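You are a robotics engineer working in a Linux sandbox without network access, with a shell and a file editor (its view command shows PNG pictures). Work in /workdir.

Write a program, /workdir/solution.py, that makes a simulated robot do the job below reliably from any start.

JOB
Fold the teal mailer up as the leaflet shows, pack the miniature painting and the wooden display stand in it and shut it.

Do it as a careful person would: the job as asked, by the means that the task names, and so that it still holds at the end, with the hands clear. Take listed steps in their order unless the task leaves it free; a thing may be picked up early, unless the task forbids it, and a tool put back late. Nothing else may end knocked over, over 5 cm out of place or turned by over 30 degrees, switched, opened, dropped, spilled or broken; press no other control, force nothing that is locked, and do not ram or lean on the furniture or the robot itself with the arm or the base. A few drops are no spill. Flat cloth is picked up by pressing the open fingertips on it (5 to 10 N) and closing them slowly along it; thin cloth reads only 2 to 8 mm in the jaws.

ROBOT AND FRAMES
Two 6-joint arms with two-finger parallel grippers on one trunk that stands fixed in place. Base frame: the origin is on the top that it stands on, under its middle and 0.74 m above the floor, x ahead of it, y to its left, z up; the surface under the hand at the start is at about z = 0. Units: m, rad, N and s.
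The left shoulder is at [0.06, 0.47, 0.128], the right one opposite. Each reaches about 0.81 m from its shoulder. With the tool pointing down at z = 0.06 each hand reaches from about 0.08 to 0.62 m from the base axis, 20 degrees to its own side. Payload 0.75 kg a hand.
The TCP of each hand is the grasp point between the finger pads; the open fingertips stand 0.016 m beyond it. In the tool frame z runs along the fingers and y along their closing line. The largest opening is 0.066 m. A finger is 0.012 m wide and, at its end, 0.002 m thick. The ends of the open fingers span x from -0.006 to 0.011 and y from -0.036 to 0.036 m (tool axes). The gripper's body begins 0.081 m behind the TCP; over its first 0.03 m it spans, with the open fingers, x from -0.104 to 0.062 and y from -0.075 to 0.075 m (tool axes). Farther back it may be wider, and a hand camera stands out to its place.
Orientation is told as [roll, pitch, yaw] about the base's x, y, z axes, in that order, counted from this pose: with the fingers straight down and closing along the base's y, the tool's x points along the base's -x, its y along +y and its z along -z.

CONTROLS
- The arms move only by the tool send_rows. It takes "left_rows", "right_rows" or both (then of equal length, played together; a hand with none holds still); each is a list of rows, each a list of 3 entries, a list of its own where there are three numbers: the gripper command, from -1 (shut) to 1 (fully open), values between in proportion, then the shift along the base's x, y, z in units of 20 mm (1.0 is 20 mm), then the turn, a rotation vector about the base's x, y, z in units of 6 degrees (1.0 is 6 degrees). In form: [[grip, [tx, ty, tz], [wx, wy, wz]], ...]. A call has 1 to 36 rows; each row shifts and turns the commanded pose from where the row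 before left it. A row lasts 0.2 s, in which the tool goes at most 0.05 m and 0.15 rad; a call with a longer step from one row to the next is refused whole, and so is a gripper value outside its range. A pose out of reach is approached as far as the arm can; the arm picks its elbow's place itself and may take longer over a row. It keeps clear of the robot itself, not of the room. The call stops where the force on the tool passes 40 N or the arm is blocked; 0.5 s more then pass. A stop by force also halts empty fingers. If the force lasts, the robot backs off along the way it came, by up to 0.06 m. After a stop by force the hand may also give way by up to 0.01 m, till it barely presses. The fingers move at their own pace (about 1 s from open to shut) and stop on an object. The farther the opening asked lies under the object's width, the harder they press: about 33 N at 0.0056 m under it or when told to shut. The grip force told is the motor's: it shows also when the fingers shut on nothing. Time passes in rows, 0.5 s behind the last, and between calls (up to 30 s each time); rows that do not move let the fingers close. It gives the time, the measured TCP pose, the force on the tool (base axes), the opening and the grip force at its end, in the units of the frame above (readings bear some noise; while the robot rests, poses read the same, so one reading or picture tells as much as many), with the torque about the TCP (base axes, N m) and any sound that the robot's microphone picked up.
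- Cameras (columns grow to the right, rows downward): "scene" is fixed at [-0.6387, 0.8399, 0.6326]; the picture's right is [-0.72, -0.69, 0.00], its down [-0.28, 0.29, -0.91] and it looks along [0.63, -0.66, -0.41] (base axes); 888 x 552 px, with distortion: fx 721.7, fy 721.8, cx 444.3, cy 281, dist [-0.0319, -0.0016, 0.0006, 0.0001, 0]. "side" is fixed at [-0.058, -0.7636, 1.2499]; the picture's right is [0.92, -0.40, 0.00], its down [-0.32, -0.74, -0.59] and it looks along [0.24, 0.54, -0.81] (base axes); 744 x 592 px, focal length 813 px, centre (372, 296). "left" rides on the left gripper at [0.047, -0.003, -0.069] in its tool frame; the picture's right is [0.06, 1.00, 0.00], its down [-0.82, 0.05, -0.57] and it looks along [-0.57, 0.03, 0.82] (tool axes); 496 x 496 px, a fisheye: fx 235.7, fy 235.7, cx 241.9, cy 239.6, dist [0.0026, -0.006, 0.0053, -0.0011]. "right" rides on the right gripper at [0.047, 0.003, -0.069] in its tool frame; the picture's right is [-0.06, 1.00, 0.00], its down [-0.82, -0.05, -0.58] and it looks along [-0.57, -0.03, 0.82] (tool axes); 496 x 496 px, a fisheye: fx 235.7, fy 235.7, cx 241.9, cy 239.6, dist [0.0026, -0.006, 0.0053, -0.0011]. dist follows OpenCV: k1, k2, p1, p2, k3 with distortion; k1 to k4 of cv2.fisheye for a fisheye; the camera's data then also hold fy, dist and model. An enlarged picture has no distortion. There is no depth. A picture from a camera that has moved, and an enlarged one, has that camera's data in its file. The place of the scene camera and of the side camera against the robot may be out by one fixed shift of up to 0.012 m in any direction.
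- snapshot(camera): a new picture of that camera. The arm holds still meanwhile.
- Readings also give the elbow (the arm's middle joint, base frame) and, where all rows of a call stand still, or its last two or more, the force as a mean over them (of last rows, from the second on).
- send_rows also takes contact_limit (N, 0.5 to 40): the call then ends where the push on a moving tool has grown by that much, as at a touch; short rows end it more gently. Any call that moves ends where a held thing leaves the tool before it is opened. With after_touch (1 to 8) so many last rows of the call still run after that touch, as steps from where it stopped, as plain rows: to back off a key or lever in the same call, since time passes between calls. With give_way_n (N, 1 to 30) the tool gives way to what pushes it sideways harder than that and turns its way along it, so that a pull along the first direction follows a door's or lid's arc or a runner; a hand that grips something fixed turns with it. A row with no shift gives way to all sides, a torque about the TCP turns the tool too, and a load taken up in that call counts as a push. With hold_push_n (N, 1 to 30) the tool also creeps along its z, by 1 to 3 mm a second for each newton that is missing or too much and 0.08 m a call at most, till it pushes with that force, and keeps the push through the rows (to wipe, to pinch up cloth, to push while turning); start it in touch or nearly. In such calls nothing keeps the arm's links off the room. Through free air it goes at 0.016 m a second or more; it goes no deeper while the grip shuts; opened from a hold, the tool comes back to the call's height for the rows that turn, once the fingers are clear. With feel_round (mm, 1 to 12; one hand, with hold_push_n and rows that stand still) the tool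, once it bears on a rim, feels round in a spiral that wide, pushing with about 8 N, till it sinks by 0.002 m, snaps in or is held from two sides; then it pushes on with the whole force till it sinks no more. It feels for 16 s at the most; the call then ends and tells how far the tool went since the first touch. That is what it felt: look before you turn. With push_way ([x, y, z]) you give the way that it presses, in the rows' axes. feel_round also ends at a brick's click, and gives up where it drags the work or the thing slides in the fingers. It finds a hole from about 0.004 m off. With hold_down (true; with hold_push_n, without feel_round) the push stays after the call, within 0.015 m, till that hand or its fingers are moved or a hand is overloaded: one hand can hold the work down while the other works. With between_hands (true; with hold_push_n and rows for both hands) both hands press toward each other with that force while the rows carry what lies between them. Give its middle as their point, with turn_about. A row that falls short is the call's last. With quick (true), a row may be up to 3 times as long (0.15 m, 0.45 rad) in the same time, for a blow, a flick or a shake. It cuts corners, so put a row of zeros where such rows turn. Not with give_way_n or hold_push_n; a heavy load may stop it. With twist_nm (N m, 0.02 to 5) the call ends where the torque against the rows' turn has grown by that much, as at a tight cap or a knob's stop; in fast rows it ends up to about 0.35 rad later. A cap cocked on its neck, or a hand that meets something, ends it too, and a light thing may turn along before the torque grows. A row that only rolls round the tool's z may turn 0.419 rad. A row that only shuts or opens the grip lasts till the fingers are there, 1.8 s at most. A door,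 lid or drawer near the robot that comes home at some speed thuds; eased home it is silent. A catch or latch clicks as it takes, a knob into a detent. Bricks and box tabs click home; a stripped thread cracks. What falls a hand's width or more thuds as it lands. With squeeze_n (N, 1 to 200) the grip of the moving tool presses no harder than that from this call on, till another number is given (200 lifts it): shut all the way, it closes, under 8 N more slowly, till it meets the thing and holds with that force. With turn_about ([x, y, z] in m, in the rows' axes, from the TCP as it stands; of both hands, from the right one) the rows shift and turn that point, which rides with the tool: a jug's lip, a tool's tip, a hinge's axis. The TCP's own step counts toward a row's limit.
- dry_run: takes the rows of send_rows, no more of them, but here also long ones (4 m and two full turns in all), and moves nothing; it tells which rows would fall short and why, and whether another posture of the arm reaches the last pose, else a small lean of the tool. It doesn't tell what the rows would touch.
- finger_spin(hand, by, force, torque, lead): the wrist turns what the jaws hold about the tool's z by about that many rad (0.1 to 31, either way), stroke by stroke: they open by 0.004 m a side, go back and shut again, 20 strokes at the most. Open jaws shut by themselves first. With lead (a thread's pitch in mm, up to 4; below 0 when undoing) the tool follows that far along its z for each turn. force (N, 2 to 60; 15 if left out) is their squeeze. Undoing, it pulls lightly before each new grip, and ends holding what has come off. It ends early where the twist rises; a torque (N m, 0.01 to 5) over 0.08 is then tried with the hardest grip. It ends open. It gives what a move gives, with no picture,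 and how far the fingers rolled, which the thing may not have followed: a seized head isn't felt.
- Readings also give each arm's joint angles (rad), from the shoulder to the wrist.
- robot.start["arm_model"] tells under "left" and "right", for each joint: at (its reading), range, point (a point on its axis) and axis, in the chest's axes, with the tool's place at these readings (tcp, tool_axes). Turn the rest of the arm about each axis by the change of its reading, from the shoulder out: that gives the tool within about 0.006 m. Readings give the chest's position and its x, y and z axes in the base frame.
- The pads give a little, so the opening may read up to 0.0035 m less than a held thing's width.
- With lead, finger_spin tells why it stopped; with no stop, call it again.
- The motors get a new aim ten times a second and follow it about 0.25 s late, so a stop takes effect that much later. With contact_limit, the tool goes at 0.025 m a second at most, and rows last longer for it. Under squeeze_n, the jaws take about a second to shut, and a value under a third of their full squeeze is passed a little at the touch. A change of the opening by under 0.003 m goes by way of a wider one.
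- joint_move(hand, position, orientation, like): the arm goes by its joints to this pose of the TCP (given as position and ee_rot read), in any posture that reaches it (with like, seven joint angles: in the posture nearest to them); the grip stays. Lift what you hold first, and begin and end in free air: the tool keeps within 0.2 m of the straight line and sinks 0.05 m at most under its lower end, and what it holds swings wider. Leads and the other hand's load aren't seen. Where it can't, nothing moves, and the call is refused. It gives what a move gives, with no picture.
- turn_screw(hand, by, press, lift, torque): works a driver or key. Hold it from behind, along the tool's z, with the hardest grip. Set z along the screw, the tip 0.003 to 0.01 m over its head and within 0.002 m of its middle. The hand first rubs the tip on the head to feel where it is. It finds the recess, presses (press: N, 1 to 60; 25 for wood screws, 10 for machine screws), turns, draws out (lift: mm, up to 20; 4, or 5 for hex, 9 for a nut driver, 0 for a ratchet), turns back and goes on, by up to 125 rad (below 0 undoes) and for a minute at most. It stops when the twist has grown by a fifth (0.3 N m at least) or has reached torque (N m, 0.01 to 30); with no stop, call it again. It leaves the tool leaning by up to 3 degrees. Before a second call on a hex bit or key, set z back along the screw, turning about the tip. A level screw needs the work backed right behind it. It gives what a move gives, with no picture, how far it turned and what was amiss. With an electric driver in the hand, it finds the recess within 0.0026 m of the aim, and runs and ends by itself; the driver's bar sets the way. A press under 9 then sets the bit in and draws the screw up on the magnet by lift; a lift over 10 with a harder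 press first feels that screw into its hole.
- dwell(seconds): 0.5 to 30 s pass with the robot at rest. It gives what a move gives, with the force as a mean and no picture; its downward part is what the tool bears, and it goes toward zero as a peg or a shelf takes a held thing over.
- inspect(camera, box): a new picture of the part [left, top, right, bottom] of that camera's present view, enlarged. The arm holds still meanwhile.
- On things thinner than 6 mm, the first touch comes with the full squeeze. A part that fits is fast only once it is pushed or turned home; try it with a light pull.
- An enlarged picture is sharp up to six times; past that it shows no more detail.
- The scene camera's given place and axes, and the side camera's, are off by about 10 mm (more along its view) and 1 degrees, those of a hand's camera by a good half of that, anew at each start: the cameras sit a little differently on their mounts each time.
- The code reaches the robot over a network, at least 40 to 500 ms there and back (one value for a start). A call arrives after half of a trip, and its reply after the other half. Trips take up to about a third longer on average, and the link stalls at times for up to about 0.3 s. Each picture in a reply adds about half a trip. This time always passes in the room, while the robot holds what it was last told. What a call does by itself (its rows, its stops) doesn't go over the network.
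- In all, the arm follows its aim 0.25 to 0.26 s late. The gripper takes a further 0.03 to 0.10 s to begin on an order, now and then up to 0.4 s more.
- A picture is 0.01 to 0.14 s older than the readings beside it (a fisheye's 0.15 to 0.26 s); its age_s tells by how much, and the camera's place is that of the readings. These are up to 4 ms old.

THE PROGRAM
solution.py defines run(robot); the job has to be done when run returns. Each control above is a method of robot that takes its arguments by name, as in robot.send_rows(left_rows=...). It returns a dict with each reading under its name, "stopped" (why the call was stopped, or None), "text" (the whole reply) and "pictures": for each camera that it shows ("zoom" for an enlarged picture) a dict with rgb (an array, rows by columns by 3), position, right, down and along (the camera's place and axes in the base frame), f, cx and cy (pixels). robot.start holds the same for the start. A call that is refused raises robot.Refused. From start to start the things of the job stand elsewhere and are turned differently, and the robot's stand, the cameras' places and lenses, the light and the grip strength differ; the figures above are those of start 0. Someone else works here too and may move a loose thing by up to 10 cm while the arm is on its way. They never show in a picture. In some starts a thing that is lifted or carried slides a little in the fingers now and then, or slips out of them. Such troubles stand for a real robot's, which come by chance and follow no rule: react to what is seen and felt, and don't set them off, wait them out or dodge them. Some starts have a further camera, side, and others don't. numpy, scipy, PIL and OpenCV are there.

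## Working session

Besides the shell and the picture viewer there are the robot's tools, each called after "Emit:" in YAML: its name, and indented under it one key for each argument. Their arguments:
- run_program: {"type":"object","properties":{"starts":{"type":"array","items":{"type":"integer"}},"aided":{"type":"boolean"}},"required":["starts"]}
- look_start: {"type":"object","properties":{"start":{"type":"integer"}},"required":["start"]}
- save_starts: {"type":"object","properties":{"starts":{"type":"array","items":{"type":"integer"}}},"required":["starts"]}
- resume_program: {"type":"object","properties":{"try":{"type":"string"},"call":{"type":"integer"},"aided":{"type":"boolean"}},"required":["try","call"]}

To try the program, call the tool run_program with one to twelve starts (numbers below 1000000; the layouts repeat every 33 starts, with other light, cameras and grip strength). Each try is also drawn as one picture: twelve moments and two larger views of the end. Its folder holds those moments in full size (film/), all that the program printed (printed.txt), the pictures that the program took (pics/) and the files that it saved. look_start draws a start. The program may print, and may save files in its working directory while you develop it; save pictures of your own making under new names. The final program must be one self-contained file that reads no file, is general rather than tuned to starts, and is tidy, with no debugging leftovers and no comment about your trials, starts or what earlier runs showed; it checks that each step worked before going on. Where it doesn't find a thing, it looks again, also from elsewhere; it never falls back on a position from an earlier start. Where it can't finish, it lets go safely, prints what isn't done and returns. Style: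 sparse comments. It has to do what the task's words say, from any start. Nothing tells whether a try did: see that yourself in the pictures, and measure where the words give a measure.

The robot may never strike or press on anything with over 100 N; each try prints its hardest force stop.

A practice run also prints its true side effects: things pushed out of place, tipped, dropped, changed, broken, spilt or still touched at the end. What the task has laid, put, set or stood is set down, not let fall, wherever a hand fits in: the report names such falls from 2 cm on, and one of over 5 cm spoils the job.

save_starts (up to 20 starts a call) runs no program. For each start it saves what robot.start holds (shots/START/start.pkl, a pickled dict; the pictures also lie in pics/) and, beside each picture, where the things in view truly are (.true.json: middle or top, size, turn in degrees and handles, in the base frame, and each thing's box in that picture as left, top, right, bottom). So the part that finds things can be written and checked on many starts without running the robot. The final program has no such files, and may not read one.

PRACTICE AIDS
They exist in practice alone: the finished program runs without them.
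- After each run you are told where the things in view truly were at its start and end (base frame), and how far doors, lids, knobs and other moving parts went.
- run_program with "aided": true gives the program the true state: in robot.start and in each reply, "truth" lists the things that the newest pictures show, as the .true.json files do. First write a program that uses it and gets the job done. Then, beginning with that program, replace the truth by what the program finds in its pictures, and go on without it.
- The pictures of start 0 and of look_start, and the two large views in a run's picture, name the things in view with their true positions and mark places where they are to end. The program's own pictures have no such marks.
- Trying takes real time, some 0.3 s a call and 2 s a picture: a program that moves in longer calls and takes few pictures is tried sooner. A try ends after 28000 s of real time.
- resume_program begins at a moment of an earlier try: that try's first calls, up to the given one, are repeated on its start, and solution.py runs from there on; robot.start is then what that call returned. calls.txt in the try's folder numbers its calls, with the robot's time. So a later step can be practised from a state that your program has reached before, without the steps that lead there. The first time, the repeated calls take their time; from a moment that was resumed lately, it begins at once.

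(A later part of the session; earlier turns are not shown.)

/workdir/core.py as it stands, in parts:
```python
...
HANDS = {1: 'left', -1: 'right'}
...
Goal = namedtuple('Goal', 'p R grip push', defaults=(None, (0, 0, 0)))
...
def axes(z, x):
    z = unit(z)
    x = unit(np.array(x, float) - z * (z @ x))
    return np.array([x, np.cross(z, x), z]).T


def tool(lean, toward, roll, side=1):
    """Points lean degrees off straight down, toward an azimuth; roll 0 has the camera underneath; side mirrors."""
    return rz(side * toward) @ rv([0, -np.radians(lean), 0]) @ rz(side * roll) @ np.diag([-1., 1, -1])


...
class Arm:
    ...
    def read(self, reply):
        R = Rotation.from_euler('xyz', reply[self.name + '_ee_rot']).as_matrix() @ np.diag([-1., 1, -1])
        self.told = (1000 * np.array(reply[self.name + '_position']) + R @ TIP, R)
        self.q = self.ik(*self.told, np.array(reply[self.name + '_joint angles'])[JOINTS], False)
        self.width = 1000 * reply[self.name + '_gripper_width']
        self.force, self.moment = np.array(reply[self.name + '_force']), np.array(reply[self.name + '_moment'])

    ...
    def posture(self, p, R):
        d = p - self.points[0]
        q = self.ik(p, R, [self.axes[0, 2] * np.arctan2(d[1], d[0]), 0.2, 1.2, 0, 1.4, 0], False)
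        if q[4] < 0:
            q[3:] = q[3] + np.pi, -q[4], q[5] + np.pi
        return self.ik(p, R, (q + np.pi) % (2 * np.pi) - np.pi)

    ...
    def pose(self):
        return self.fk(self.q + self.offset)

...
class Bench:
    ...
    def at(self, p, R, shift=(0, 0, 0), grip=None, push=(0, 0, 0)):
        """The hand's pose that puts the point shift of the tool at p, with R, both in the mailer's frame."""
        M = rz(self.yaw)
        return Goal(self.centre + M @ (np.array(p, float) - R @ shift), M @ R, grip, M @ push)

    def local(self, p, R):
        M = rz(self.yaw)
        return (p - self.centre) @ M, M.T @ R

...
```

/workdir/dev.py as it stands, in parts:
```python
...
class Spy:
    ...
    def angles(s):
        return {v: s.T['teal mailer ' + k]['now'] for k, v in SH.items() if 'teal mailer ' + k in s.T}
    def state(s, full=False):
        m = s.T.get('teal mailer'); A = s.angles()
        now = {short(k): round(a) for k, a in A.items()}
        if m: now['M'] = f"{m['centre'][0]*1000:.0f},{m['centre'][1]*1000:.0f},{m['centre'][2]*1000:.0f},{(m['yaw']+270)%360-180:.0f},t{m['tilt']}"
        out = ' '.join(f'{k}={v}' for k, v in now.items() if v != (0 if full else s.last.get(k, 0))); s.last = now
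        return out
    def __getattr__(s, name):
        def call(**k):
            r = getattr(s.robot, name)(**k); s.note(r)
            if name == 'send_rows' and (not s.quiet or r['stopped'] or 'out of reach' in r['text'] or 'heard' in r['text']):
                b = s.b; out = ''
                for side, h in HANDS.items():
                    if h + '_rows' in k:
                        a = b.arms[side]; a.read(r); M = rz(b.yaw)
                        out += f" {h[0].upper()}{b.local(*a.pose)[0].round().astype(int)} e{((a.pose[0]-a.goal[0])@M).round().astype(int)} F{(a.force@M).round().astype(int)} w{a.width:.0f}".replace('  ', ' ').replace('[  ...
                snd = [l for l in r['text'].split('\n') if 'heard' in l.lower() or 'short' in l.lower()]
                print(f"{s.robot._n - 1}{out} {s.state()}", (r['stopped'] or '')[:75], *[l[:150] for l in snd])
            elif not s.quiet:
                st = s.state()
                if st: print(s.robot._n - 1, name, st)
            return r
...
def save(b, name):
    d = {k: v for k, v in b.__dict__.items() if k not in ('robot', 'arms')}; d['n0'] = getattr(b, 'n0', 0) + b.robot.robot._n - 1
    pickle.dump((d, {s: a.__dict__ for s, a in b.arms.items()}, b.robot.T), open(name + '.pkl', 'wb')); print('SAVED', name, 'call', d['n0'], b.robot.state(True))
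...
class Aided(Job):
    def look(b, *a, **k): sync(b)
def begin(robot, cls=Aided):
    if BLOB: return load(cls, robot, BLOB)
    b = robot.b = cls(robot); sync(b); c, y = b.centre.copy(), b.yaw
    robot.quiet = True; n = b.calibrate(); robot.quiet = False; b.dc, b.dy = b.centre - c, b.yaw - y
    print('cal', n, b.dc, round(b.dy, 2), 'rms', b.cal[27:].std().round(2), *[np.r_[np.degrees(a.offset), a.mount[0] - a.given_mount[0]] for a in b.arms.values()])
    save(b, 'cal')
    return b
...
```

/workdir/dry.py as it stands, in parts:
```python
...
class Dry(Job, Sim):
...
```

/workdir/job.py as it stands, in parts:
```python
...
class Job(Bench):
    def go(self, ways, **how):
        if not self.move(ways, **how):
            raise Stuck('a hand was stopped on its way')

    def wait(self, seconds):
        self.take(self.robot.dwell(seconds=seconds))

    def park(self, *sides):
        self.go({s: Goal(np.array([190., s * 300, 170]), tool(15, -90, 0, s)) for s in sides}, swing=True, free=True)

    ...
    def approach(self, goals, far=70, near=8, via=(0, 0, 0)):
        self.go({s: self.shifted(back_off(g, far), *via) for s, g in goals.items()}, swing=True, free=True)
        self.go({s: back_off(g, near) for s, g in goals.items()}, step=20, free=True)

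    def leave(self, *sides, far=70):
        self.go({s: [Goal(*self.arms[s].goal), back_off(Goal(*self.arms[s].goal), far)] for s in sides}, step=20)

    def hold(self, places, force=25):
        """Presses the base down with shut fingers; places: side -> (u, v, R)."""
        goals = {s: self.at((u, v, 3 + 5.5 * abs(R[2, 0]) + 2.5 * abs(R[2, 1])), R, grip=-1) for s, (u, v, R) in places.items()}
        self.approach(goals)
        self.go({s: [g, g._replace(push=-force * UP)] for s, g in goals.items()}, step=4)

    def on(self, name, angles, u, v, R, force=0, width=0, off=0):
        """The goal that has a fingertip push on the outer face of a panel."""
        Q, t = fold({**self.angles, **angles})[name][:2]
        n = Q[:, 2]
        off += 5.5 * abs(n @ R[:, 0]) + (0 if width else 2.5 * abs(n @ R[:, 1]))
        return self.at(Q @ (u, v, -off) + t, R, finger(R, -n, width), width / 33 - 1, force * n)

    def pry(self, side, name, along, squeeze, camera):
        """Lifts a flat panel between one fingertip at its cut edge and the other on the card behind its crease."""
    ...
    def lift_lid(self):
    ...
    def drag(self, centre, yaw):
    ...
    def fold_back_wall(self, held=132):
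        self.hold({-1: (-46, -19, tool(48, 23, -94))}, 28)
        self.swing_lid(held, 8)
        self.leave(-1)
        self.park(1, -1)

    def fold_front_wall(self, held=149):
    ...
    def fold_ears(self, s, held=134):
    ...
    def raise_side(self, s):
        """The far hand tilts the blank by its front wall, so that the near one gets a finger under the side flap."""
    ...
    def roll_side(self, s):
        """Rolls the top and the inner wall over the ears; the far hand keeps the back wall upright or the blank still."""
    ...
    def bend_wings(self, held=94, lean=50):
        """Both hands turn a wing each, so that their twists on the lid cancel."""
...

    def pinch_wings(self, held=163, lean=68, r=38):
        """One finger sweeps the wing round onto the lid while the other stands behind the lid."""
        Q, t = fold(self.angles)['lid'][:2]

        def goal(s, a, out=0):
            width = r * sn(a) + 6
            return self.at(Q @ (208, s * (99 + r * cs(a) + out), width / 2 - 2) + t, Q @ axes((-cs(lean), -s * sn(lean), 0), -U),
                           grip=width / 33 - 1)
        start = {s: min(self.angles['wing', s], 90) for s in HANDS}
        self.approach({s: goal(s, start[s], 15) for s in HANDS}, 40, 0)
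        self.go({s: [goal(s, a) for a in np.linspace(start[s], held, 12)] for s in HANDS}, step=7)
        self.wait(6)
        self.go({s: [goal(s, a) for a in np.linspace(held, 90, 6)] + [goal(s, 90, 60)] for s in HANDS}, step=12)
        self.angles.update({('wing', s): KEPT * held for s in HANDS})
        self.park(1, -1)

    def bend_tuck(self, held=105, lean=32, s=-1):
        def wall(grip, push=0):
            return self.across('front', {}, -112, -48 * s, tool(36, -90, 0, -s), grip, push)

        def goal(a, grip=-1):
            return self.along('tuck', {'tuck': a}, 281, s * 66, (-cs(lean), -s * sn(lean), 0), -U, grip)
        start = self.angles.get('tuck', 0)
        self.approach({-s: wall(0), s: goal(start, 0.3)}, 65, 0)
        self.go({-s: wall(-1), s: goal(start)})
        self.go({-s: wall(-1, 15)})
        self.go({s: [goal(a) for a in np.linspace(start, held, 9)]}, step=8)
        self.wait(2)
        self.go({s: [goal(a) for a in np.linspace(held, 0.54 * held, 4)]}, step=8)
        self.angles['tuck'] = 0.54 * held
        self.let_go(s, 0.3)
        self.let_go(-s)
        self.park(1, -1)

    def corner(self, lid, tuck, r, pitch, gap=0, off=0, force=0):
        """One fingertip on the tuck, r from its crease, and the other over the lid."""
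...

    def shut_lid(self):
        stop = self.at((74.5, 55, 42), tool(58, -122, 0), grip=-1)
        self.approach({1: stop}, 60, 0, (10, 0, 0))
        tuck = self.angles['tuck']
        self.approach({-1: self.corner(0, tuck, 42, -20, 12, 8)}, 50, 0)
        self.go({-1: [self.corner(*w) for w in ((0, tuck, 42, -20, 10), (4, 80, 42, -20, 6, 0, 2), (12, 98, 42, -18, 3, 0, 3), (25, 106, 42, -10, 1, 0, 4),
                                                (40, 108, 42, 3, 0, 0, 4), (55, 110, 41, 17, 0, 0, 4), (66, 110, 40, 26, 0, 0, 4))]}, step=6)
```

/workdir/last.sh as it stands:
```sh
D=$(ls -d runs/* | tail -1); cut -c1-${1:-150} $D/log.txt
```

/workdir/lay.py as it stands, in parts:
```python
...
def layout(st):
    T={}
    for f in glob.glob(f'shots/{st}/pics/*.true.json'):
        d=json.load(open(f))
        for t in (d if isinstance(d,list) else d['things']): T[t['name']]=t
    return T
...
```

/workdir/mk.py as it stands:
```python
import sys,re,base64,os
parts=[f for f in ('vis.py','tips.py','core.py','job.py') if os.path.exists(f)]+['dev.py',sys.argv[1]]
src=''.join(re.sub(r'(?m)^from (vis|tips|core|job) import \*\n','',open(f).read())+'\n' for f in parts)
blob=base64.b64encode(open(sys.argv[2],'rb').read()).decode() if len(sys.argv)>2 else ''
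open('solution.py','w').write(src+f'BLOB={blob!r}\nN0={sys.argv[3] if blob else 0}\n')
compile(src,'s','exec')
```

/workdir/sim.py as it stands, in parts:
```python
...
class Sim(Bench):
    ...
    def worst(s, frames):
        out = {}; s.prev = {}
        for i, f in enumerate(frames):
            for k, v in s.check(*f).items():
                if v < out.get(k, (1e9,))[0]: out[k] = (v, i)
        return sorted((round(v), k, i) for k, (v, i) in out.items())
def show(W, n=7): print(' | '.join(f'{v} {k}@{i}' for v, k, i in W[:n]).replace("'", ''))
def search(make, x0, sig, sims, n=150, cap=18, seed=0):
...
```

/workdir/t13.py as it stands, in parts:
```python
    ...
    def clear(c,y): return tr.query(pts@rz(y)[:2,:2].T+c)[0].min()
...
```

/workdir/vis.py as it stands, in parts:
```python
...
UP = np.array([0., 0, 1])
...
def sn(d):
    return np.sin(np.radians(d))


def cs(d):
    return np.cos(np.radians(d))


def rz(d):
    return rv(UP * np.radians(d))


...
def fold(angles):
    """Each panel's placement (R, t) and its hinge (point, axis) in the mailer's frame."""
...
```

```bash
cd /workdir && cat > d9.py <<'EOF'
from dry import *
A = {'front': 86, 'back': 86, **{(n, s): 90 for n in ('frontear', 'backear', 'outer', 'top', 'inner') for s in HANDS}, ('wing', 1): 92, ('wing', -1): 92, 'tuck': 57}
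sims = [Dry(*p) for p in ((234, 6, 5), (235, -60, -14), (245, 30, -10), (240, -60, 5))]
for b in sims: b.angles = dict(A)
def make(b, lean, az, roll):
    g = b.at((76, 58, 42), tool(lean, az, roll))
    return [({1: (g, 0)}, b.angles, {1: {'back': ('tip',), 'lid': ('tip',)}})]
for x in ((70, -122, 0), (60, -125, 90), (60, -125, 40), (60, -122, 150), (60, -125, -40)): search(make, x, (10, 6, 20), sims, 50)
def make(b, lean, roll):
    out = []
    for w in ((0, 57, 42, -20, 10), (4, 80, 42, -20, 6), (12, 98, 42, -18, 3), (25, 106, 42, -10, 1), (40, 108, 42, 3), (55, 110, 41, 17), (66, 110, 40, 26)):
        g = b.corner(*w); out.append(({-1: (g, 33 * (g.grip + 1))}, {**A, 'lid': w[0], 'tuck': w[1]}, {-1: {'tuck': ('tip',), 'lid': ('tip',)}}))
        if b is sims[0]: print(w, round(out[-1][0][-1][1]), b.local(g.p, g.R)[0])
    return out
for b in sims: show(b.worst(make(b, 0, 0)))
EOF
python3 d9.py
```

```text
[  65. -135.   19.] -1237
6 L joint@0 | 7 L fin-1 back@0 | 7 L fin-1 back@0 | 7 L fin-1 back@0 | 7 L fin-1 back@0 | 7 L fin-1 lid@0 | 7 L fin-1 lid@0
[  58. -131.  109.] -1744
3 L dummy leaf@0 | 5 L fin-1 back@0 | 5 L fin-1 back@0 | 5 L fin-1 back@0 | 5 L fin-1 back@0 | 5 L fin-1 lid@0 | 5 L fin-1 lid@0
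[  66. -136.   20.] -1108
4 L joint@0 | 8 L fin-1 back@0 | 8 L fin-1 back@0 | 8 L fin-1 back@0 | 8 L fin-1 back@0 | 8 L fin-1 lid@0 | 8 L fin-1 lid@0
[  59. -135.  122.] -1348
7 L fin+1 back@0 | 7 L fin+1 back@0 | 7 L fin+1 back@0 | 7 L fin+1 back@0 | 8 L fin-1 lid@0 | 8 L fin-1 lid@0 | 8 L fin-1 lid@0
[  62. -139.  -84.] -2007
4 L fin+1 lid@0 | 4 L fin+1 lid@0 | 4 L fin+1 lid@0 | 4 L fin+1 lid@0 | 4 L joint@0 | 5 L fin+1 back@0 | 5 L fin+1 back@0
(0, 57, 42, -20, 10) 48 [ 70.6  10.  212.7]
(4, 80, 42, -20, 6) 53 [ 54.7  10.  194.7]
(12, 98, 42, -18, 3) 53 [ 36.9  10.  175.4]
(25, 106, 42, -10, 1) 52 [ 15.   10.  157.5]
(40, 108, 42, 3) 52 [ -6.3  10.  138. ]
(55, 110, 41, 17) 51 [-21.4  10.  115.3]
(66, 110, 40, 26) 51 [-28.8  10.   97. ]
8 R fin-1 lid@5 | 9 R fin+1 tuck@4 | 11 R fin-1 tuck@1 | 20 R tip+1 front@6 | 24 R fish (wing, -1)@6 | 26 R joint@0 | 49 R fish (frontear, -1)@6
8 R fin-1 lid@5 | 9 R fin+1 tuck@4 | 11 R fin-1 tuck@1 | 20 R fin+1 front@6 | 24 R fish (wing, -1)@6 | 37 R tip+1 front@5 | 46 R joint@5
8 R fin-1 lid@5 | 9 R fin+1 tuck@4 | 11 R fin-1 tuck@1 | 20 R tip+1 front@6 | 24 R fish (wing, -1)@6 | 36 R joint@0 | 49 R fish (frontear, -1)@6
8 R fin-1 lid@5 | 9 R fin+1 tuck@4 | 11 R fin-1 tuck@1 | 20 R tip+1 front@6 | 24 R fish (wing, -1)@6 | 30 R joint@6 | 49 R fish (frontear, -1)@6
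```

```bash
cd /workdir && python3 - <<'EOF'
s=open('job.py').read()
i=s.index("    def shut_lid(self):")
s=s[:i]+'''    def shut_lid(self):
        """The right hand takes the corner of lid and tuck and steers it in, with the box backed by the left."""
        def steer(*way):
            self.go({-1: [self.corner(*w) for w in way]}, step=6)
        stop = self.at((76.5, 58, 42), tool(65, -132, 20), grip=-1)
        self.approach({1: stop}, 60, 0, (10, 0, 0))
        tuck = self.angles['tuck']
        self.approach({-1: self.corner(0, tuck, 42, -20, 12, 8)}, 50, 0)
        steer((0, tuck, 42, -20, 10), (6, 80, 42, -20, 6, 0, 2))
        self.angles['back'] = 89
        steer((12, 98, 42, -18, 3, 0, 3), (25, 106, 42, -10, 1, 0, 4))
        steer((40, 108, 42, 3, 0, 0, 4), (55, 110, 41, 17, 0, 0, 4))
        steer((66, 110, 40, 26, 0, 0, 4))
        steer((73, 108, 36, 26, 0, 0, 4))
        steer((79, 104, 22, 18, 0, 0, 3))
        steer((85, 97, 8, 7, 0, 2, 1))
'''
open('job.py','w').write(s)
EOF
cat > t27.py <<'EOF'
def main(robot):
    b = begin(robot); b.look(); print(robot.state(True))
    b.bend_wings(); robot.snapshot(camera='scene'); b.look(); save(b, 'wings')
    b.bend_tuck(); robot.snapshot(camera='scene'); b.look(); save(b, 'tuck')
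    b.pinch_wings(); robot.snapshot(camera='scene'); b.look(); save(b, 'pinch')
    b.shut_lid(); b.wait(3); b.leave(-1); b.wait(3); robot.snapshot(camera='scene')
EOF
python3 mk.py t27.py runs/064_start23/locked-1.pkl 214
```

```text
(no output)
```

Emit:
resume_program:
  try: "064_start23"
  call: 214
  aided: true

```text
start 23: the program ran to its end; ended at 614 s after 30 calls; force stops 2, the hardest at 50 N; side effects: mailer lid is still touched; mailer left dust is still touched; mailer right inner is still touched; picture: runs/065_start23/film.png
truly, at the start (base frame, m): teal mailer middle [0.217, 0.042, 0.002], turned -84.0 degrees; miniature painting middle [0.35, 0.441, 0.008], turned 47.0 degrees; teal mailer inside top [0.221, 0.042, 0.003], turned -84.0 degrees; wooden display stand middle [0.066, -0.298, 0.008], turned -8.0 degrees; teal mailer right back ear middle [0.326, -0.083, 0.002], turned to 0.0 degrees (shut 90.0, open 0.0); teal mailer right lid wing middle [0.423, -0.059, 0.002], turned to 0.0 degrees (shut 90.0, open 0.0); teal mailer right outer wall middle [0.23, -0.098, 0.002], turned to 0.0 degrees (shut 90.0, open 0.0); teal mailer right wall top middle [0.233, -0.132, 0.002], turned to 0.0 degrees (shut 90.0, open 0.0); teal mailer back wall middle [0.314, 0.051, 0.002], turned to -0.0 degrees (shut 90.0, open 0.0); teal mailer right inner wall middle [0.237, -0.166, 0.002], turned to 0.0 degrees (shut 90.0, open 0.0); orange colour block middle [0.338, -0.24, 0.008], turned -7.0 degrees; teal mailer lid middle [0.41, 0.06, 0.002], turned to -0.0 degrees (shut 90.0, open 0.0); teal mailer right front ear middle [0.133, -0.102, 0.002], turned to -0.0 degrees (shut 90.0, open 0.0); teal mailer left back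 ear middle [0.3, 0.185, 0.002], turned to 0.0 degrees (shut 90.0, open 0.0); teal mailer tuck flap middle [0.503, 0.069, 0.002], turned to -0.0 degrees (shut 90.0, open 0.0); teal mailer left outer wall middle [0.203, 0.181, 0.002], turned to 0.0 degrees (shut 90.0, open 0.0)
truly, at the end (base frame, m): teal mailer middle [0.095, 0.243, 0.017], turned -102.0 degrees; miniature painting middle [0.35, 0.441, 0.008], turned 47.0 degrees; teal mailer inside top [0.099, 0.242, 0.018], turned -102.0 degrees; wooden display stand middle [0.066, -0.298, 0.008], turned -8.0 degrees; teal mailer left lid wing middle [0.257, 0.333, 0.098], turned to -9.0 degrees (shut 90.0, open 0.0); teal mailer lid middle [0.229, 0.216, 0.101], turned to -33.7 degrees (shut 90.0, open 0.0); teal mailer left back ear middle [0.161, 0.336, 0.04], turned to 90.0 degrees (shut 90.0, open 0.0); teal mailer tuck flap middle [0.284, 0.205, 0.168], turned to 44.5 degrees (shut 90.0, open 0.0); teal mailer left wall top middle [0.13, 0.343, 0.078], turned to 81.1 degrees (shut 90.0, open 0.0); teal mailer back wall middle [0.169, 0.228, 0.032], turned to 83.7 degrees (shut 90.0, open 0.0); teal mailer left inner wall middle [0.122, 0.341, 0.048], turned to 98.2 degrees (shut 90.0, open 0.0); teal mailer left outer wall middle [0.123, 0.348, 0.047], turned to 89.6 degrees (shut 90.0, open 0.0); teal mailer left front ear middle [0.087, 0.352, 0.055], turned to 89.6 degrees (shut 90.0, open 0.0); teal mailer right lid wing middle [0.197, 0.122, 0.122], turned to 86.8 degrees (shut 90.0, open 0.0); teal mailer front wall middle [0.037, 0.255, 0.063], turned to 87.4 degrees (shut 90.0, open 0.0); teal mailer right back ear middle [0.119, 0.12, 0.041], turned to 70.0 degrees (shut 90.0, open 0.0)
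truly, parts that move: teal mailer right back ear turns from 90 (shut) to 0 (open) degrees: 0 at the start, 0 to 87.5 on the way, 70 at the end; teal mailer right lid wing turns from 90 (shut) to 0 (open) degrees: 0 at the start, 0 to 150.4 on the way, 86.8 at the end; teal mailer right outer wall turns from 90 (shut) to 0 (open) degrees: 0 at the start, 0 to 0.5 on the way, 0.3 at the end; teal mailer right wall top turns from 90 (shut) to 0 (open) degrees: 0 at the start, 0 to 0 on the way, 0 at the end; teal mailer back wall turns from 90 (shut) to 0 (open) degrees: -0 at the start, -0 to 90.4 on the way, 83.7 at the end; teal mailer right inner wall turns from 90 (shut) to 0 (open) degrees: 0 at the start, 0 to 0 on the way, 0 at the end; teal mailer lid turns from 90 (shut) to 0 (open) degrees: -0 at the start, -33.8 to 2.7 on the way, -33.7 at the end; teal mailer right front ear turns from 90 (shut) to 0 (open) degrees: -0 at the start, -0 to 90 on the way, 78.3 at the end
```

```bash
cd /workdir && sh last.sh 190
```

```text
F=86 B=86 lfe=90 lbe=90 lo=90 lt=81 li=98 lw=19 rfe=79 rbe=70 M=266,20,2,-8,t0
1 L[57 164 221] e[3 -9 28] F[-3 1 -1] w43 R[81 -179 186] e[0 -2 -5] F[-2 -1 -1] w48  
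2 L[69 120 145] e[-1 1 2] F[-3 2 1] w43 R[75 -119 143] e[-2 1 1] F[-1 -2 0] w42  
3 L[70 117 142] e[1 -1 -1] F[-4 3 0] w2 R[78 -117 144] e[2 3 2] F[0 -1 1] w2 lw=20 M=267,21,3,-8,t1 
4 L[56 97 145] e[2 2 1] F[-1 4 0] w2 R[56 -95 147] e[2 1 3] F[-1 -6 1] w2 B=88 Lid=-2 lw=94 rw=94 M=263,20,4,-7,t2 
5 dwell rw=95 M=263,20,3,-7,t1
6 L[57 107 144] e[0 -1 0] F[2 -5 -1] w2 R[61 -111 146] e[2 1 2] F[1 5 0] w2 lw=60 rw=53 M=263,19,4,-7,t2 
7 L[57 107 144] e[0 -1 0] F[0 -1 0] w43 R[61 -110 146] e[2 1 2] F[0 -1 1] w43 Lid=-1 lw=53 rw=52 M=263,19,2,-7,t0 
8 L[16 134 193] e[2 -1 0] F[3 -3 1] w43 R[22 -143 193] e[2 1 1] F[1 4 0] w43  
9 L[-115 264 171] e[1 -2 1] F[2 -3 1] w43 R[-28 -328 172] e[3 0 2] F[2 1 1] w43  
SAVED wings call 224 F=86 B=88 Lid=-1 lfe=90 lbe=90 lo=90 lt=81 li=98 lw=53 rfe=79 rbe=70 rw=52 M=263,19,2,-7,t0
11 L[-73 86 99] e[0 0 0] F[-1 1 1] w33 R[80 -100 268] e[-3 0 -3] F[-2 -3 -2] w43 F=91 
12 L[-69 50 46] e[1 2 -1] F[-2 2 1] w33 R[79 -66 218] e[0 0 2] F[0 -1 2] w43  
13 L[-68 47 47] e[2 -1 0] F[-2 6 3] w2 R[79 -65 213] e[0 1 -2] F[1 -1 2] w2 F=89 B=87 lw=52 M=263,18,2,-6,t1 
14 L[-68 47 47] e[2 -1 0] F[-1 3 16] w2 F=88 M=263,18,2,-6,t0 
15 R[58 -66 190] e[1 0 1] F[-1 0 3] w2 B=86 Lid=3 T=100 M=264,18,2,-6,t0 
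16 dwell T=101
17 R[60 -65 205] e[0 1 -2] F[-1 3 1] w2 Lid=2 T=55 
18 R[ 9 -104 245] e[0 2 -1] F[1 4 0] w43 T=54 
19 L[-74 91 106] e[0 -1 -2] F[2 -4 -2] w36 Lid=1 M=263,18,2,-6,t0 
20 L[-110 267 169] e[-1 -1 -1] F[2 -1 1] w36 R[-31 -326 170] e[2 1 0] F[2 2 1] w43  
SAVED tuck call 235 F=88 B=86 Lid=1 T=54 lfe=90 lbe=90 lo=90 lt=81 li=98 lw=52 rfe=79 rbe=70 rw=52 M=263,18,2,-6,t0
22 L[61 175 159] e[1 0 0] F[-3 0 0] w36 R[57 -177 157] e[-2 -2 -1] F[1 0 2] w36  
23 L[58 137 142] e[-1 0 -1] F[-4 0 1] w36 R[59 -136 142] e[0 1 -1] F[-2 -3 1] w36  
24 L[73 65 143] e[4 3 0] F[-4 2 0] w17 R[72 -64 144] e[4 -2 1] F[-2 -5 1] w17 Lid=0 lw=163 rfe=78 rw=150 M=268,28,2,-7,t0 
25 dwell lw=164 M=269,28,2,-7,t0
26 L[55 159 144] e[0 0 1] F[3 -1 0] w46 R[57 -158 146] e[2 1 3] F[3 3 -2] w44 F=87 lw=119 rw=87 M=267,129,2,-15,t0 
27 L[-68 186 156] e[36 -86 -14] F[-1 1 1] w44 R[-37 -195 167] e[2 130 -3] F[1 0 2] w44 Lid=-1 T=52 lw=98 M=137,208,5,-25,t3 stopped in row 7 (left hand): the held thing left the tool; the co
28 L[-99 269 175] e[5 -2 5] F[2 -1 1] w44 R[-39 -322 171] e[1 3 1] F[0 0 -2] w44 Lid=1 T=47 lw=97 M=125,234,2,-10,t0 
SAVED pinch call 243 F=87 B=86 Lid=1 T=47 lfe=90 lbe=90 lo=90 lt=81 li=98 lw=97 rfe=78 rbe=70 rw=87 M=125,234,2,-10,t0
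30 L[100 80 96] e[-23 -19 29] F[0 0 6] w10 B=84 Lid=-34 T=44 lw=-9 M=95,243,17,-12,t13 stopped in row 12 (left hand): the force on the tool passed its limit at 41
    ~~~~~~~~~~~~~^^^^^^^^^^^^^^^^^^^^^^^^^^^^^^
  File "solution.py", line 570, in approach
    self.go({s: self.shifted(back_off(g, far), *via) for s, g in goals.items()}, swing=True, free=True)
    ~~~~~~~^^^^^^^^^^^^^^^^^^^^^^^^^^^^^^^^^^^^^^^^^^^^^^^^^^^^^^^^^^^^^^^^^^^^^^^^^^^^^^^^^^^^^^^^^^^^
  File "solution.py", line 558, in go
    raise Stuck('a hand was stopped on its way')
<run_path>.Stuck: a hand was stopped on its way
```

```bash
cd /workdir && python3 - <<'EOF'
s=open('job.py').read()
i=s.index("    def pinch_wings"); j=s.index("    def bend_tuck")
s=s[:i]+'''    def pinch_wings(self, lean=68):
        """One finger sweeps the wing round while the other passes behind the lid; then the jaws crease it."""
        Q, t = fold(self.angles)['lid'][:2]

        def goals(*way):
            return {s: [self.at(Q @ (208, s * v, width / 2 - 3) + t, Q @ axes((-cs(lean), -s * sn(lean), 0), -U), grip=width / 33 - 1)
                        for v, width in way] for s in HANDS}
        self.approach({s: way[0] for s, way in goals((140, 37)).items()}, 40, 0)
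        self.go(goals((120, 37), (98, 43), (78, 37), (68, 28), (66, 18)), step=7)
        self.go(goals(*[(66, 9)] * 8, *[(66, w) for w in (20, 32, 44, 56, 66, 66, 66)]))
        self.go(goals((165, 66)), step=15)
        self.angles.update({('wing', s): 92 for s in HANDS})
        self.park(1, -1)

'''+s[j:]
s+='''
    def pack(self, s, place, yaw, width, v):
        arm = self.arms[s]
        grasps = [Goal(np.array([*place, 4.]), rz(a) @ tool(12, 0, 180), 1) for a in (yaw, yaw + 180)]
        grasp = max(grasps, key=lambda g: -abs(arm.posture(g.p, g.R)[5]))
        self.go({s: grasp._replace(p=grasp.p + 110 * UP)}, swing=True, free=True)
        self.go({s: grasp._replace(p=grasp.p + 25 * UP)}, step=20, free=True)
        self.go({s: grasp}, step=8)
        self.go({s: grasp._replace(grip=-1)})
        self.carrying = True

        def over(v, z, grip=None):
            return self.at((0, v, z), tool(12, 0, 180), grip=grip)
        self.go({s: grasp._replace(p=grasp.p + 45 * UP, grip=-1)}, step=15)
        self.go({s: over(s * 240, 85)}, swing=True, free=True)
        self.go({s: [over(s * 170, 90), over(v, 90), over(v, 20)]}, step=20, free=True)
        self.go({s: [over(v, 7), over(v, 7)._replace(push=-3 * UP)]}, step=4)
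        self.carrying = False
        self.go({s: [over(v, 7, min(1, (width + 12) / 33 - 1))] * 4}, step=20)
        self.go({s: [over(v, 100), over(s * 220, 120)]}, step=25)
        self.park(s)
'''
open('job.py','w').write(s)
EOF
cat > d8.py <<'EOF'
from dry import *
from lay import layout
class RB:
    def dwell(s, **k): return {'text': ''}
b = Dry(236, 0, 0); b.robot = RB(); b.checking = False; b.park(1, -1); b.checking = True
b.angles = {'front': 86, 'back': 86, ('wing', 1): 21, **{(n, s): 90 for n in ('frontear', 'backear', 'outer', 'top', 'inner') for s in HANDS}}
for st in range(33):
    T = layout(st)
    for s, n, w in ((1, 'miniature painting', 55), (-1, 'wooden display stand', 40)):
        t = T[n]; c = np.array(t['centre'][:2]) * 1000
        try: b.pack(s, c, t['yaw'], w, 35 * s)
        except Stuck as e: print(e); b.park(s)
        L = sorted((round(v), w, k) for w, d in b.log.items() for k, v in d.items() if v < 5 and not ('inner' in k or 'top' in k)); b.log.clear()
        if L: print(st, n[:4], c, t['yaw'], t['size'], L[:3])
EOF
python3 d8.py | cut -c1-220
```

```text
0 mini [564. 304.] 17.0 [0.08, 0.055, 0.016] [(-15, 'pack:339', 'L dummy tuck'), (1, 'pack:330', 'L joint'), (2, 'pack:339', 'L dummy lid')]
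2 mini [418. 399.] -112.0 [0.08, 0.055, 0.016] [(5, 'pack:339', "L dummy ('wing', 1)")]
4 mini [349. 304.] -65.0 [0.08, 0.055, 0.016] [(-11, 'pack:339', "L dummy ('wing', 1)")]
4 wood [ 212. -468.] -96.0 [0.07, 0.04, 0.016] [(0, 'pack:331', 'R rail shoulder'), (0, 'pack:332', 'R rail shoulder'), (1, 'pack:338', 'R rail shoulder')]
6 mini [344. 318.] -21.0 [0.08, 0.055, 0.016] [(-4, 'pack:339', "L dummy ('wing', 1)")]
7 mini [406. 289.] -6.0 [0.08, 0.055, 0.016] [(-8, 'pack:339', "L dummy ('wing', 1)")]
9 mini [366. 282.] -175.0 [0.08, 0.055, 0.016] [(-6, 'pack:339', "L dummy ('wing', 1)")]
10 mini [434. 264.] -21.0 [0.08, 0.055, 0.016] [(-10, 'pack:339', "L dummy ('wing', 1)"), (-2, 'pack:339', 'L dummy lid'), (0, 'pack:339', 'L dummy tuck')]
11 mini [318. 318.] 98.0 [0.08, 0.055, 0.016] [(3, 'pack:339', "L dummy ('wing', 1)")]
12 wood [ 236. -267.] -158.0 [0.07, 0.04, 0.016] [(-3, 'pack:339', "R dummy ('wing', -1)")]
13 mini [506. 272.] -131.0 [0.08, 0.055, 0.016] [(-3, 'pack:339', 'L dummy lid'), (1, 'pack:339', "L dummy ('wing', 1)"), (1, 'pack:339', 'L dummy tuck')]
15 mini [310. 310.] -173.0 [0.08, 0.055, 0.016] [(2, 'pack:339', "L dummy ('wing', 1)")]
16 mini [366. 301.] -95.0 [0.08, 0.055, 0.016] [(-9, 'pack:339', "L dummy ('wing', 1)")]
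18 mini [463. 335.] -74.0 [0.08, 0.055, 0.016] [(-5, 'pack:339', "L dummy ('wing', 1)")]
20 mini [236. 222.] -22.0 [0.08, 0.055, 0.016] [(-22, 'pack:339', "L dummy ('wing', 1)")]
30 mini [373. 260.] -33.0 [0.08, 0.055, 0.016] [(-12, 'pack:339', "L dummy ('wing', 1)"), (4, 'pack:339', 'L dummy lid')]
```

```bash
cd /workdir && python3 - <<'EOF'
s=open('job.py').read()
s=s.replace("""        self.go({s: over(s * 240, 85)}, swing=True, free=True)
        self.go({s: [over(s * 170, 90), over(v, 90), over(v, 20)]}, step=20, free=True)""","""        stage = over(s * 310, 55)
        self.go({s: Goal(stage.p, grasp.R)}, step=30)
        self.go({s: stage}, swing=True, free=True)
        self.go({s: [over(s * 200, 55), over(s * 160, 85), over(v, 85), over(v, 20)]}, step=20, free=True)""")
open('job.py','w').write(s)
EOF
cat > t27.py <<'EOF'
def main(robot):
    b = begin(robot); b.look(); print(robot.state(True)); robot.quiet = True
    def look(n): robot.snapshot(camera='scene'); b.look(); save(b, n)
    b.raise_side(-1); look('raised'); b.roll_side(-1); look('locked'); robot.quiet = False
    for s, n, w in ((1, 'miniature painting', 55), (-1, 'wooden display stand', 40)):
        t = robot.T[n]; b.pack(s, np.array(t['centre'][:2]) * 1000, t['yaw'], w, 35 * s); look('pack%d' % s); print(robot.T[n]['centre'], robot.T[n]['yaw']); robot.quiet = True
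    b.bend_wings(); look('wings'); b.bend_tuck(); look('tuck'); robot.quiet = False
    b.pinch_wings(); look('pinch')
    b.shut_lid(); b.wait(3); b.leave(-1); b.wait(3); robot.snapshot(camera='scene')
EOF
python3 mk.py t27.py runs/064_start23/locked-1.pkl 214
```

```text
(no output)
```

Emit:
resume_program:
  try: "064_start23"
  call: 214
  aided: true

```text
start 23: the program ran to its end; ended at 581 s after 17 calls; force stops 1, the hardest at 40 N; side effects: mailer left side is still touched; mailer left inner is still touched; picture: runs/066_start23/film.png
truly, at the start (base frame, m): teal mailer middle [0.217, 0.042, 0.002], turned -84.0 degrees; miniature painting middle [0.35, 0.441, 0.008], turned 47.0 degrees; teal mailer inside top [0.221, 0.042, 0.003], turned -84.0 degrees; wooden display stand middle [0.066, -0.298, 0.008], turned -8.0 degrees; teal mailer right back ear middle [0.326, -0.083, 0.002], turned to 0.0 degrees (shut 90.0, open 0.0); teal mailer right lid wing middle [0.423, -0.059, 0.002], turned to 0.0 degrees (shut 90.0, open 0.0); teal mailer right outer wall middle [0.23, -0.098, 0.002], turned to 0.0 degrees (shut 90.0, open 0.0); teal mailer right wall top middle [0.233, -0.132, 0.002], turned to 0.0 degrees (shut 90.0, open 0.0); teal mailer back wall middle [0.314, 0.051, 0.002], turned to -0.0 degrees (shut 90.0, open 0.0); teal mailer right inner wall middle [0.237, -0.166, 0.002], turned to 0.0 degrees (shut 90.0, open 0.0); orange colour block middle [0.338, -0.24, 0.008], turned -7.0 degrees; teal mailer lid middle [0.41, 0.06, 0.002], turned to -0.0 degrees (shut 90.0, open 0.0); teal mailer right front ear middle [0.133, -0.102, 0.002], turned to -0.0 degrees (shut 90.0, open 0.0); teal mailer left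 back ear middle [0.3, 0.185, 0.002], turned to 0.0 degrees (shut 90.0, open 0.0); teal mailer tuck flap middle [0.503, 0.069, 0.002], turned to -0.0 degrees (shut 90.0, open 0.0); teal mailer left outer wall middle [0.203, 0.181, 0.002], turned to 0.0 degrees (shut 90.0, open 0.0)
truly, at the end (base frame, m): teal mailer middle [0.266, 0.022, 0.002], turned -98.0 degrees; miniature painting middle [0.35, 0.441, 0.008], turned 47.0 degrees; teal mailer inside top [0.27, 0.022, 0.003], turned -98.0 degrees; wooden display stand middle [0.066, -0.298, 0.008], turned -8.0 degrees; teal mailer left front ear middle [0.243, 0.131, 0.033], turned to 89.6 degrees (shut 90.0, open 0.0); teal mailer left wall top middle [0.28, 0.126, 0.065], turned to 81.3 degrees (shut 90.0, open 0.0); teal mailer left inner wall middle [0.279, 0.123, 0.035], turned to 99.1 degrees (shut 90.0, open 0.0); teal mailer left outer wall middle [0.28, 0.13, 0.033], turned to 89.7 degrees (shut 90.0, open 0.0); teal mailer left back ear middle [0.319, 0.121, 0.035], turned to 89.6 degrees (shut 90.0, open 0.0); teal mailer right inner wall middle [0.238, -0.18, 0.026], turned to -0.9 degrees (shut 90.0, open 0.0); teal mailer right wall top middle [0.242, -0.15, 0.01], turned to 23.7 degrees (shut 90.0, open 0.0); teal mailer front wall middle [0.199, 0.031, 0.033], turned to 88.0 degrees (shut 90.0, open 0.0); teal mailer left lid wing middle [0.353, 0.13, 0.131], turned to 19.5 degrees (shut 90.0, open 0.0); orange colour block middle [0.349, -0.256, 0.008], turned 22.0 degrees; teal mailer right outer wall middle [0.247, -0.116, 0.005], turned to 5.7 degrees (shut 90.0, open 0.0); teal mailer back wall middle [0.335, 0.013, 0.033], turned to 84.1 degrees (shut 90.0, open 0.0)
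truly, parts that move: teal mailer right back ear turns from 90 (shut) to 0 (open) degrees: 0 at the start, 0 to 72.4 on the way, 72.4 at the end; teal mailer right lid wing turns from 90 (shut) to 0 (open) degrees: 0 at the start, 0 to 0 on the way, 0 at the end; teal mailer right outer wall turns from 90 (shut) to 0 (open) degrees: 0 at the start, 0 to 5.7 on the way, 5.7 at the end; teal mailer right wall top turns from 90 (shut) to 0 (open) degrees: 0 at the start, 0 to 23.7 on the way, 23.7 at the end; teal mailer back wall turns from 90 (shut) to 0 (open) degrees: -0 at the start, -0 to 87.5 on the way, 84.1 at the end; teal mailer right inner wall turns from 90 (shut) to 0 (open) degrees: 0 at the start, -0.9 to 2 on the way, -0.9 at the end; teal mailer lid turns from 90 (shut) to 0 (open) degrees: -0 at the start, -0.3 to -0 on the way, -0.2 at the end; teal mailer right front ear turns from 90 (shut) to 0 (open) degrees: -0 at the start, -0 to 78.8 on the way, 78.7 at the end
```

```bash
cd /workdir && sh last.sh 190
```

```text
F=86 B=86 lfe=90 lbe=90 lo=90 lt=81 li=98 lw=19 rfe=79 rbe=70 M=266,20,2,-8,t0
SAVED raised call 226 F=88 B=84 lfe=90 lbe=90 lo=90 lt=81 li=98 lw=20 rfe=79 rbe=72 ro=6 rt=24 ri=-1 M=265,20,2,-8,t0
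17 R[ 5 -266 2] e[7 -5 13] F[0 -1 1] w0 li=99 M=266,22,2,-8,t0 stopped in row 14 (right hand): the force on the tool passed its limit at 4
    ~~~~~~~~~~~~~^^^^^^^^^^^^^^^^^^^^^^^^^^^^^^^^^^^^^^^^^^^^^^^^^^^^^^^^^^^^^^^^^^^^^^^^^^^^^^^^^^
  File "solution.py", line 570, in approach
    self.go({s: self.shifted(back_off(g, far), *via) for s, g in goals.items()}, swing=True, free=True)
    ~~~~~~~^^^^^^^^^^^^^^^^^^^^^^^^^^^^^^^^^^^^^^^^^^^^^^^^^^^^^^^^^^^^^^^^^^^^^^^^^^^^^^^^^^^^^^^^^^^^
  File "solution.py", line 558, in go
    raise Stuck('a hand was stopped on its way')
<run_path>.Stuck: a hand was stopped on its way
```

```bash
cd /workdir && cat > t28.py <<'EOF'
def main(robot):
    b = begin(robot); robot.quiet = True
    def look(n): robot.snapshot(camera='scene'); b.look(); save(b, n)
    b.park(1, -1); b.lift_lid(); look('lid')
    b.drag(np.array([240, 10, 0.]), -3); look('drag')
    b.fold_back_wall(); look('back')
    b.pry(1, 'front', 70, 18, V); b.park(1); look('pry')
    b.fold_front_wall(152); look('front')
    b.fold_ears(1); look('ears1'); b.fold_ears(-1); look('ears')
    for s in (1, -1):
        b.raise_side(s); look('raised%d' % s); b.roll_side(s); look('locked%d' % s)
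    robot.quiet = False
    for s, n, w in ((1, 'miniature painting', 55), (-1, 'wooden display stand', 40)):
        t = robot.T[n]; b.pack(s, np.array(t['centre'][:2]) * 1000, t['yaw'], w, 35 * s); look('pack%d' % s); print(robot.T[n]['centre'], robot.T[n]['yaw']); robot.quiet = True
    b.bend_wings(); look('wings'); b.bend_tuck(); look('tuck'); robot.quiet = False
    b.pinch_wings(); look('pinch')
    b.shut_lid(); b.wait(3); b.leave(-1); b.wait(3); robot.snapshot(camera='scene')
EOF
python3 mk.py t28.py
```

```text
(no output)
```

Emit:
run_program:
  starts: [23]
  aided: true

```text
start 23: the program ran to its end; ended at 78 s after 42 calls; force stops 1, the hardest at 40 N; side effects: mailer is still touched; picture: runs/067_start23/film.png
truly, at the start (base frame, m): teal mailer middle [0.217, 0.042, 0.002], turned -84.0 degrees; miniature painting middle [0.35, 0.441, 0.008], turned 47.0 degrees; teal mailer inside top [0.221, 0.042, 0.003], turned -84.0 degrees; wooden display stand middle [0.066, -0.298, 0.008], turned -8.0 degrees; teal mailer right back ear middle [0.326, -0.083, 0.002], turned to 0.0 degrees (shut 90.0, open 0.0); teal mailer right lid wing middle [0.423, -0.059, 0.002], turned to 0.0 degrees (shut 90.0, open 0.0); teal mailer right outer wall middle [0.23, -0.098, 0.002], turned to 0.0 degrees (shut 90.0, open 0.0); teal mailer right wall top middle [0.233, -0.132, 0.002], turned to 0.0 degrees (shut 90.0, open 0.0); teal mailer back wall middle [0.314, 0.051, 0.002], turned to -0.0 degrees (shut 90.0, open 0.0); teal mailer right inner wall middle [0.237, -0.166, 0.002], turned to 0.0 degrees (shut 90.0, open 0.0); orange colour block middle [0.338, -0.24, 0.008], turned -7.0 degrees; teal mailer lid middle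 [0.41, 0.06, 0.002], turned to -0.0 degrees (shut 90.0, open 0.0); teal mailer right front ear middle [0.133, -0.102, 0.002], turned to -0.0 degrees (shut 90.0, open 0.0); teal mailer left back ear middle [0.3, 0.185, 0.002], turned to 0.0 degrees (shut 90.0, open 0.0); teal mailer tuck flap middle [0.503, 0.069, 0.002], turned to -0.0 degrees (shut 90.0, open 0.0); teal mailer left outer wall middle [0.203, 0.181, 0.002], turned to 0.0 degrees (shut 90.0, open 0.0)
truly, at the end (base frame, m): teal mailer middle [0.218, 0.038, 0.002], turned -86.0 degrees; miniature painting middle [0.35, 0.441, 0.008], turned 47.0 degrees; teal mailer inside top [0.222, 0.039, 0.003], turned -86.0 degrees; wooden display stand middle [0.066, -0.298, 0.008], turned -8.0 degrees; teal mailer left lid wing middle [0.405, 0.171, 0.011], turned to 23.0 degrees (shut 90.0, open 0.0); teal mailer front wall middle [0.12, 0.031, 0.002], turned to 0.2 degrees (shut 90.0, open 0.0); blue colour block middle [0.538, 0.22, 0.008], turned -177.0 degrees; teal mailer left back ear middle [0.305, 0.18, 0.002], turned to 0.1 degrees (shut 90.0, open 0.0); teal mailer back wall middle [0.316, 0.045, 0.002], turned to 0.0 degrees (shut 90.0, open 0.0); teal mailer left outer wall middle [0.208, 0.178, 0.002], turned to 0.0 degrees (shut 90.0, open 0.0); teal mailer lid middle [0.412, 0.052, 0.002], turned to -0.0 degrees (shut 90.0, open 0.0); teal mailer right outer wall middle [0.228, -0.101, 0.002], turned to 0.3 degrees (shut 90.0, open 0.0); teal mailer left front ear middle [0.112, 0.166, 0.002], turned to 0.1 degrees (shut 90.0, open 0.0); teal mailer right front ear middle [0.131, -0.103, 0.002], turned to 0.0 degrees (shut 90.0, open 0.0); teal mailer tuck flap middle [0.504, 0.059, 0.002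], turned to 0.3 degrees (shut 90.0, open 0.0); teal mailer left wall top middle [0.205, 0.213, 0.002], turned to -0.0 degrees (shut 90.0, open 0.0)
truly, parts that move: teal mailer right back ear turns from 90 (shut) to 0 (open) degrees: 0 at the start, 0 to 0 on the way, 0 at the end; teal mailer right lid wing turns from 90 (shut) to 0 (open) degrees: 0 at the start, 0 to 0 on the way, 0 at the end; teal mailer right outer wall turns from 90 (shut) to 0 (open) degrees: 0 at the start, 0 to 0.3 on the way, 0.3 at the end; teal mailer right wall top turns from 90 (shut) to 0 (open) degrees: 0 at the start, 0 to 0 on the way, -0 at the end; teal mailer back wall turns from 90 (shut) to 0 (open) degrees: -0 at the start, -0.1 to -0 on the way, 0 at the end; teal mailer right inner wall turns from 90 (shut) to 0 (open) degrees: 0 at the start, 0 to 0 on the way, -0 at the end; teal mailer lid turns from 90 (shut) to 0 (open) degrees: -0 at the start, -0 to -0 on the way, -0 at the end; teal mailer right front ear turns from 90 (shut) to 0 (open) degrees: -0 at the start, -0 to -0 on the way, 0 at the end
```

```bash
cd /workdir; sh last.sh 190
```

```text
cal 10 [1.6 0.4 0. ] -0.13 rms 0.73 [ -0.8  -0.5   0.6   1.4  -0.3  -0.3   5.4   0.9 -10.9] [-0.1 -0.5  0.4  1.5 -1.9 -2.2 -8.4  1.4  6.2]
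SAVED cal call 20 M=217,42,2,6,t0
tilt -2.6
42 L[208 129 22] e[125 20 -124] F[2 0 0] w24 lw=23 M=218,38,2,4,t0 stopped in row 6 (right hand): the force on the tool passed its limit at 40
    self.go({1: [goal(start, 18, 42), goal(start, 30, 28, 1)]
    ~~~~~~~^^^^^^^^^^^^^^^^^^^^^^^^^^^^^^^^^^^^^^^^^^^^^^^^^^
             + [goal(a, 36, 25, 2 + a / 60) for a in np.linspace(start + 5, held + 2, 8)]}, step=8)
             ^^^^^^^^^^^^^^^^^^^^^^^^^^^^^^^^^^^^^^^^^^^^^^^^^^^^^^^^^^^^^^^^^^^^^^^^^^^^^^^^^^^^^^
  File "solution.py", line 558, in go
    raise Stuck('a hand was stopped on its way')
<run_path>.Stuck: a hand was stopped on its way
```

```bash
cd /workdir && tail -8 runs/067_start23/calls.txt | cut -c1-260; grep -h -E "^[0-9]+ R.*F\[.* (2|3)[0-9]\]" runs/0[2-5]*/log.txt | cut -c1-110 | head -30
```

```text
35 61.4 s send_rows
36 65.0 s send_rows
37 67.8 s send_rows
38 69.3 s send_rows
39 71.3 s send_rows
40 74.5 s send_rows
41 76.0 s send_rows
42 77.8 s send_rows
19 R[24 41 5] e[-1 1 1] F[0 -1 31] w0  
14 R[-25 0 3] e[0 0 0] F[0 0 30] w0  
39 R[-28 16 6] e[0 1 -2] F[0 0 25] w0  
51 R[8 20 3] e[2 0 -1] F[0 -3 28] w0  
30 R[-46 -19 3] e[0 0 -2] F[0 -2 27] w0  
30 R[-46 -18 3] e[0 1 -2] F[0 -1 25] w0  
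51 R[7 20 3] e[1 0 -1] F[0 -5 32] w0  
63 R[-8 -14 3] e[0 1 -1] F[-1 -4 23] w0 M=237,9,2,7,t0 
74 R[-8 -15 3] e[0 0 -1] F[-1 -6 26] w0 M=242,4,2,2,t0 
47 R[1 -40 3] e[1 0 0] F[0 -3 36] w0  
3 R[-1 -41 3] e[-1 -1 0] F[-1 -1 27] w0  
3 R[25 -29 4] e[1 1 -1] F[-2 -5 32] w0  
18 R[-53 103 72] e[2 0 1] F[2 6 24] w0 li=119 
7 R[-56 103 72] e[1 0 0] F[0 0 21] w0 lt=62 li=107 
8 R[-56 103 71] e[1 0 0] F[0 0 25] w0 lt=66 li=103 lw=90 
9 R[-56 102 71] e[1 -1 1] F[1 1 30] w0 F=84 lt=72 li=98 lw=89 M=249,4,2,3,t0 
6 R[-57 102 71] e[0 0 0] F[1 2 24] w0 lt=68 li=99 
7 R[-57 102 71] e[0 0 1] F[0 0 29] w0 lt=71 li=96 
9 R[-57 102 70] e[0 -1 0] F[1 1 31] w0 li=87 
13 R[-57 102 70] e[0 0 1] F[0 -1 33] w0 lbe=89 M=249,3,2,4,t0 
17 R[-57 102 70] e[0 0 2] F[-1 0 33] w0 lt=83 lw=90 
5 R[-57 103 71] e[0 0 1] F[1 0 30] w0 lo=89 lt=70 li=98 
9 R[-56 102 70] e[1 0 0] F[1 -1 31] w0  
12 R[-56 102 70] e[1 0 1] F[1 1 31] w0  
15 R[-56 102 70] e[1 0 2] F[-1 -2 33] w0  
48 R[-2 -43 3] e[-2 -3 -1] F[-2 -7 31] w0 M=242,7,2,3,t0 
6 R[-74 -36 46] e[-1 -1 0] F[-1 -1 26] w2 F=81 lo=5 lt=2 li=2 M=241,5,2,3,t0 
```

```bash
cd /workdir && python3 - <<'EOF'
s=open('job.py').read()
old=s[s.index("    def hold(self, places"):s.index("    def on(self")]
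new='''    def press(self, goals, force):
        """Feels at what height the fingers bear and pushes down from there, well short of the robot's force stop."""
        self.go({s: [g, g._replace(push=-min(force, 12) * UP)] for s, g in goals.items()}, step=4)
        goals = {s: g._replace(p=g.p + UP * (self.arms[s].pose[0] - g.p)[2], push=-force * UP) for s, g in goals.items()}
        self.go(goals)
        over = {s: self.arms[s].force[2] - 27 for s in goals if self.arms[s].force[2] > 30}
        if over:
            self.go({s: goals[s]._replace(push=(f - force) * UP) for s, f in over.items()})

    def hold(self, places, force=22):
        """Presses the base down with shut fingers; places: side -> (u, v, R)."""
        goals = {s: self.at((u, v, 3 + 5.5 * abs(R[2, 0]) + 2.5 * abs(R[2, 1])), R, grip=-1) for s, (u, v, R) in places.items()}
        self.approach(goals)
        self.press(goals, force)

'''
s=s.replace(old,new).replace("tool(48, 23, -94))}, 28)","tool(48, 23, -94))}, 25)")
open('job.py','w').write(s)
s=open('dev.py').read()
s=s.replace("if name == 'send_rows' and (not s.quiet or r['stopped']","if name == 'send_rows' and (not s.quiet or r['stopped'] or max(np.linalg.norm(r[h + '_force']) for h in HANDS.values()) > 31")
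open('dev.py','w').write(s)
EOF
python3 mk.py t28.py
```

```text
(no output)
```

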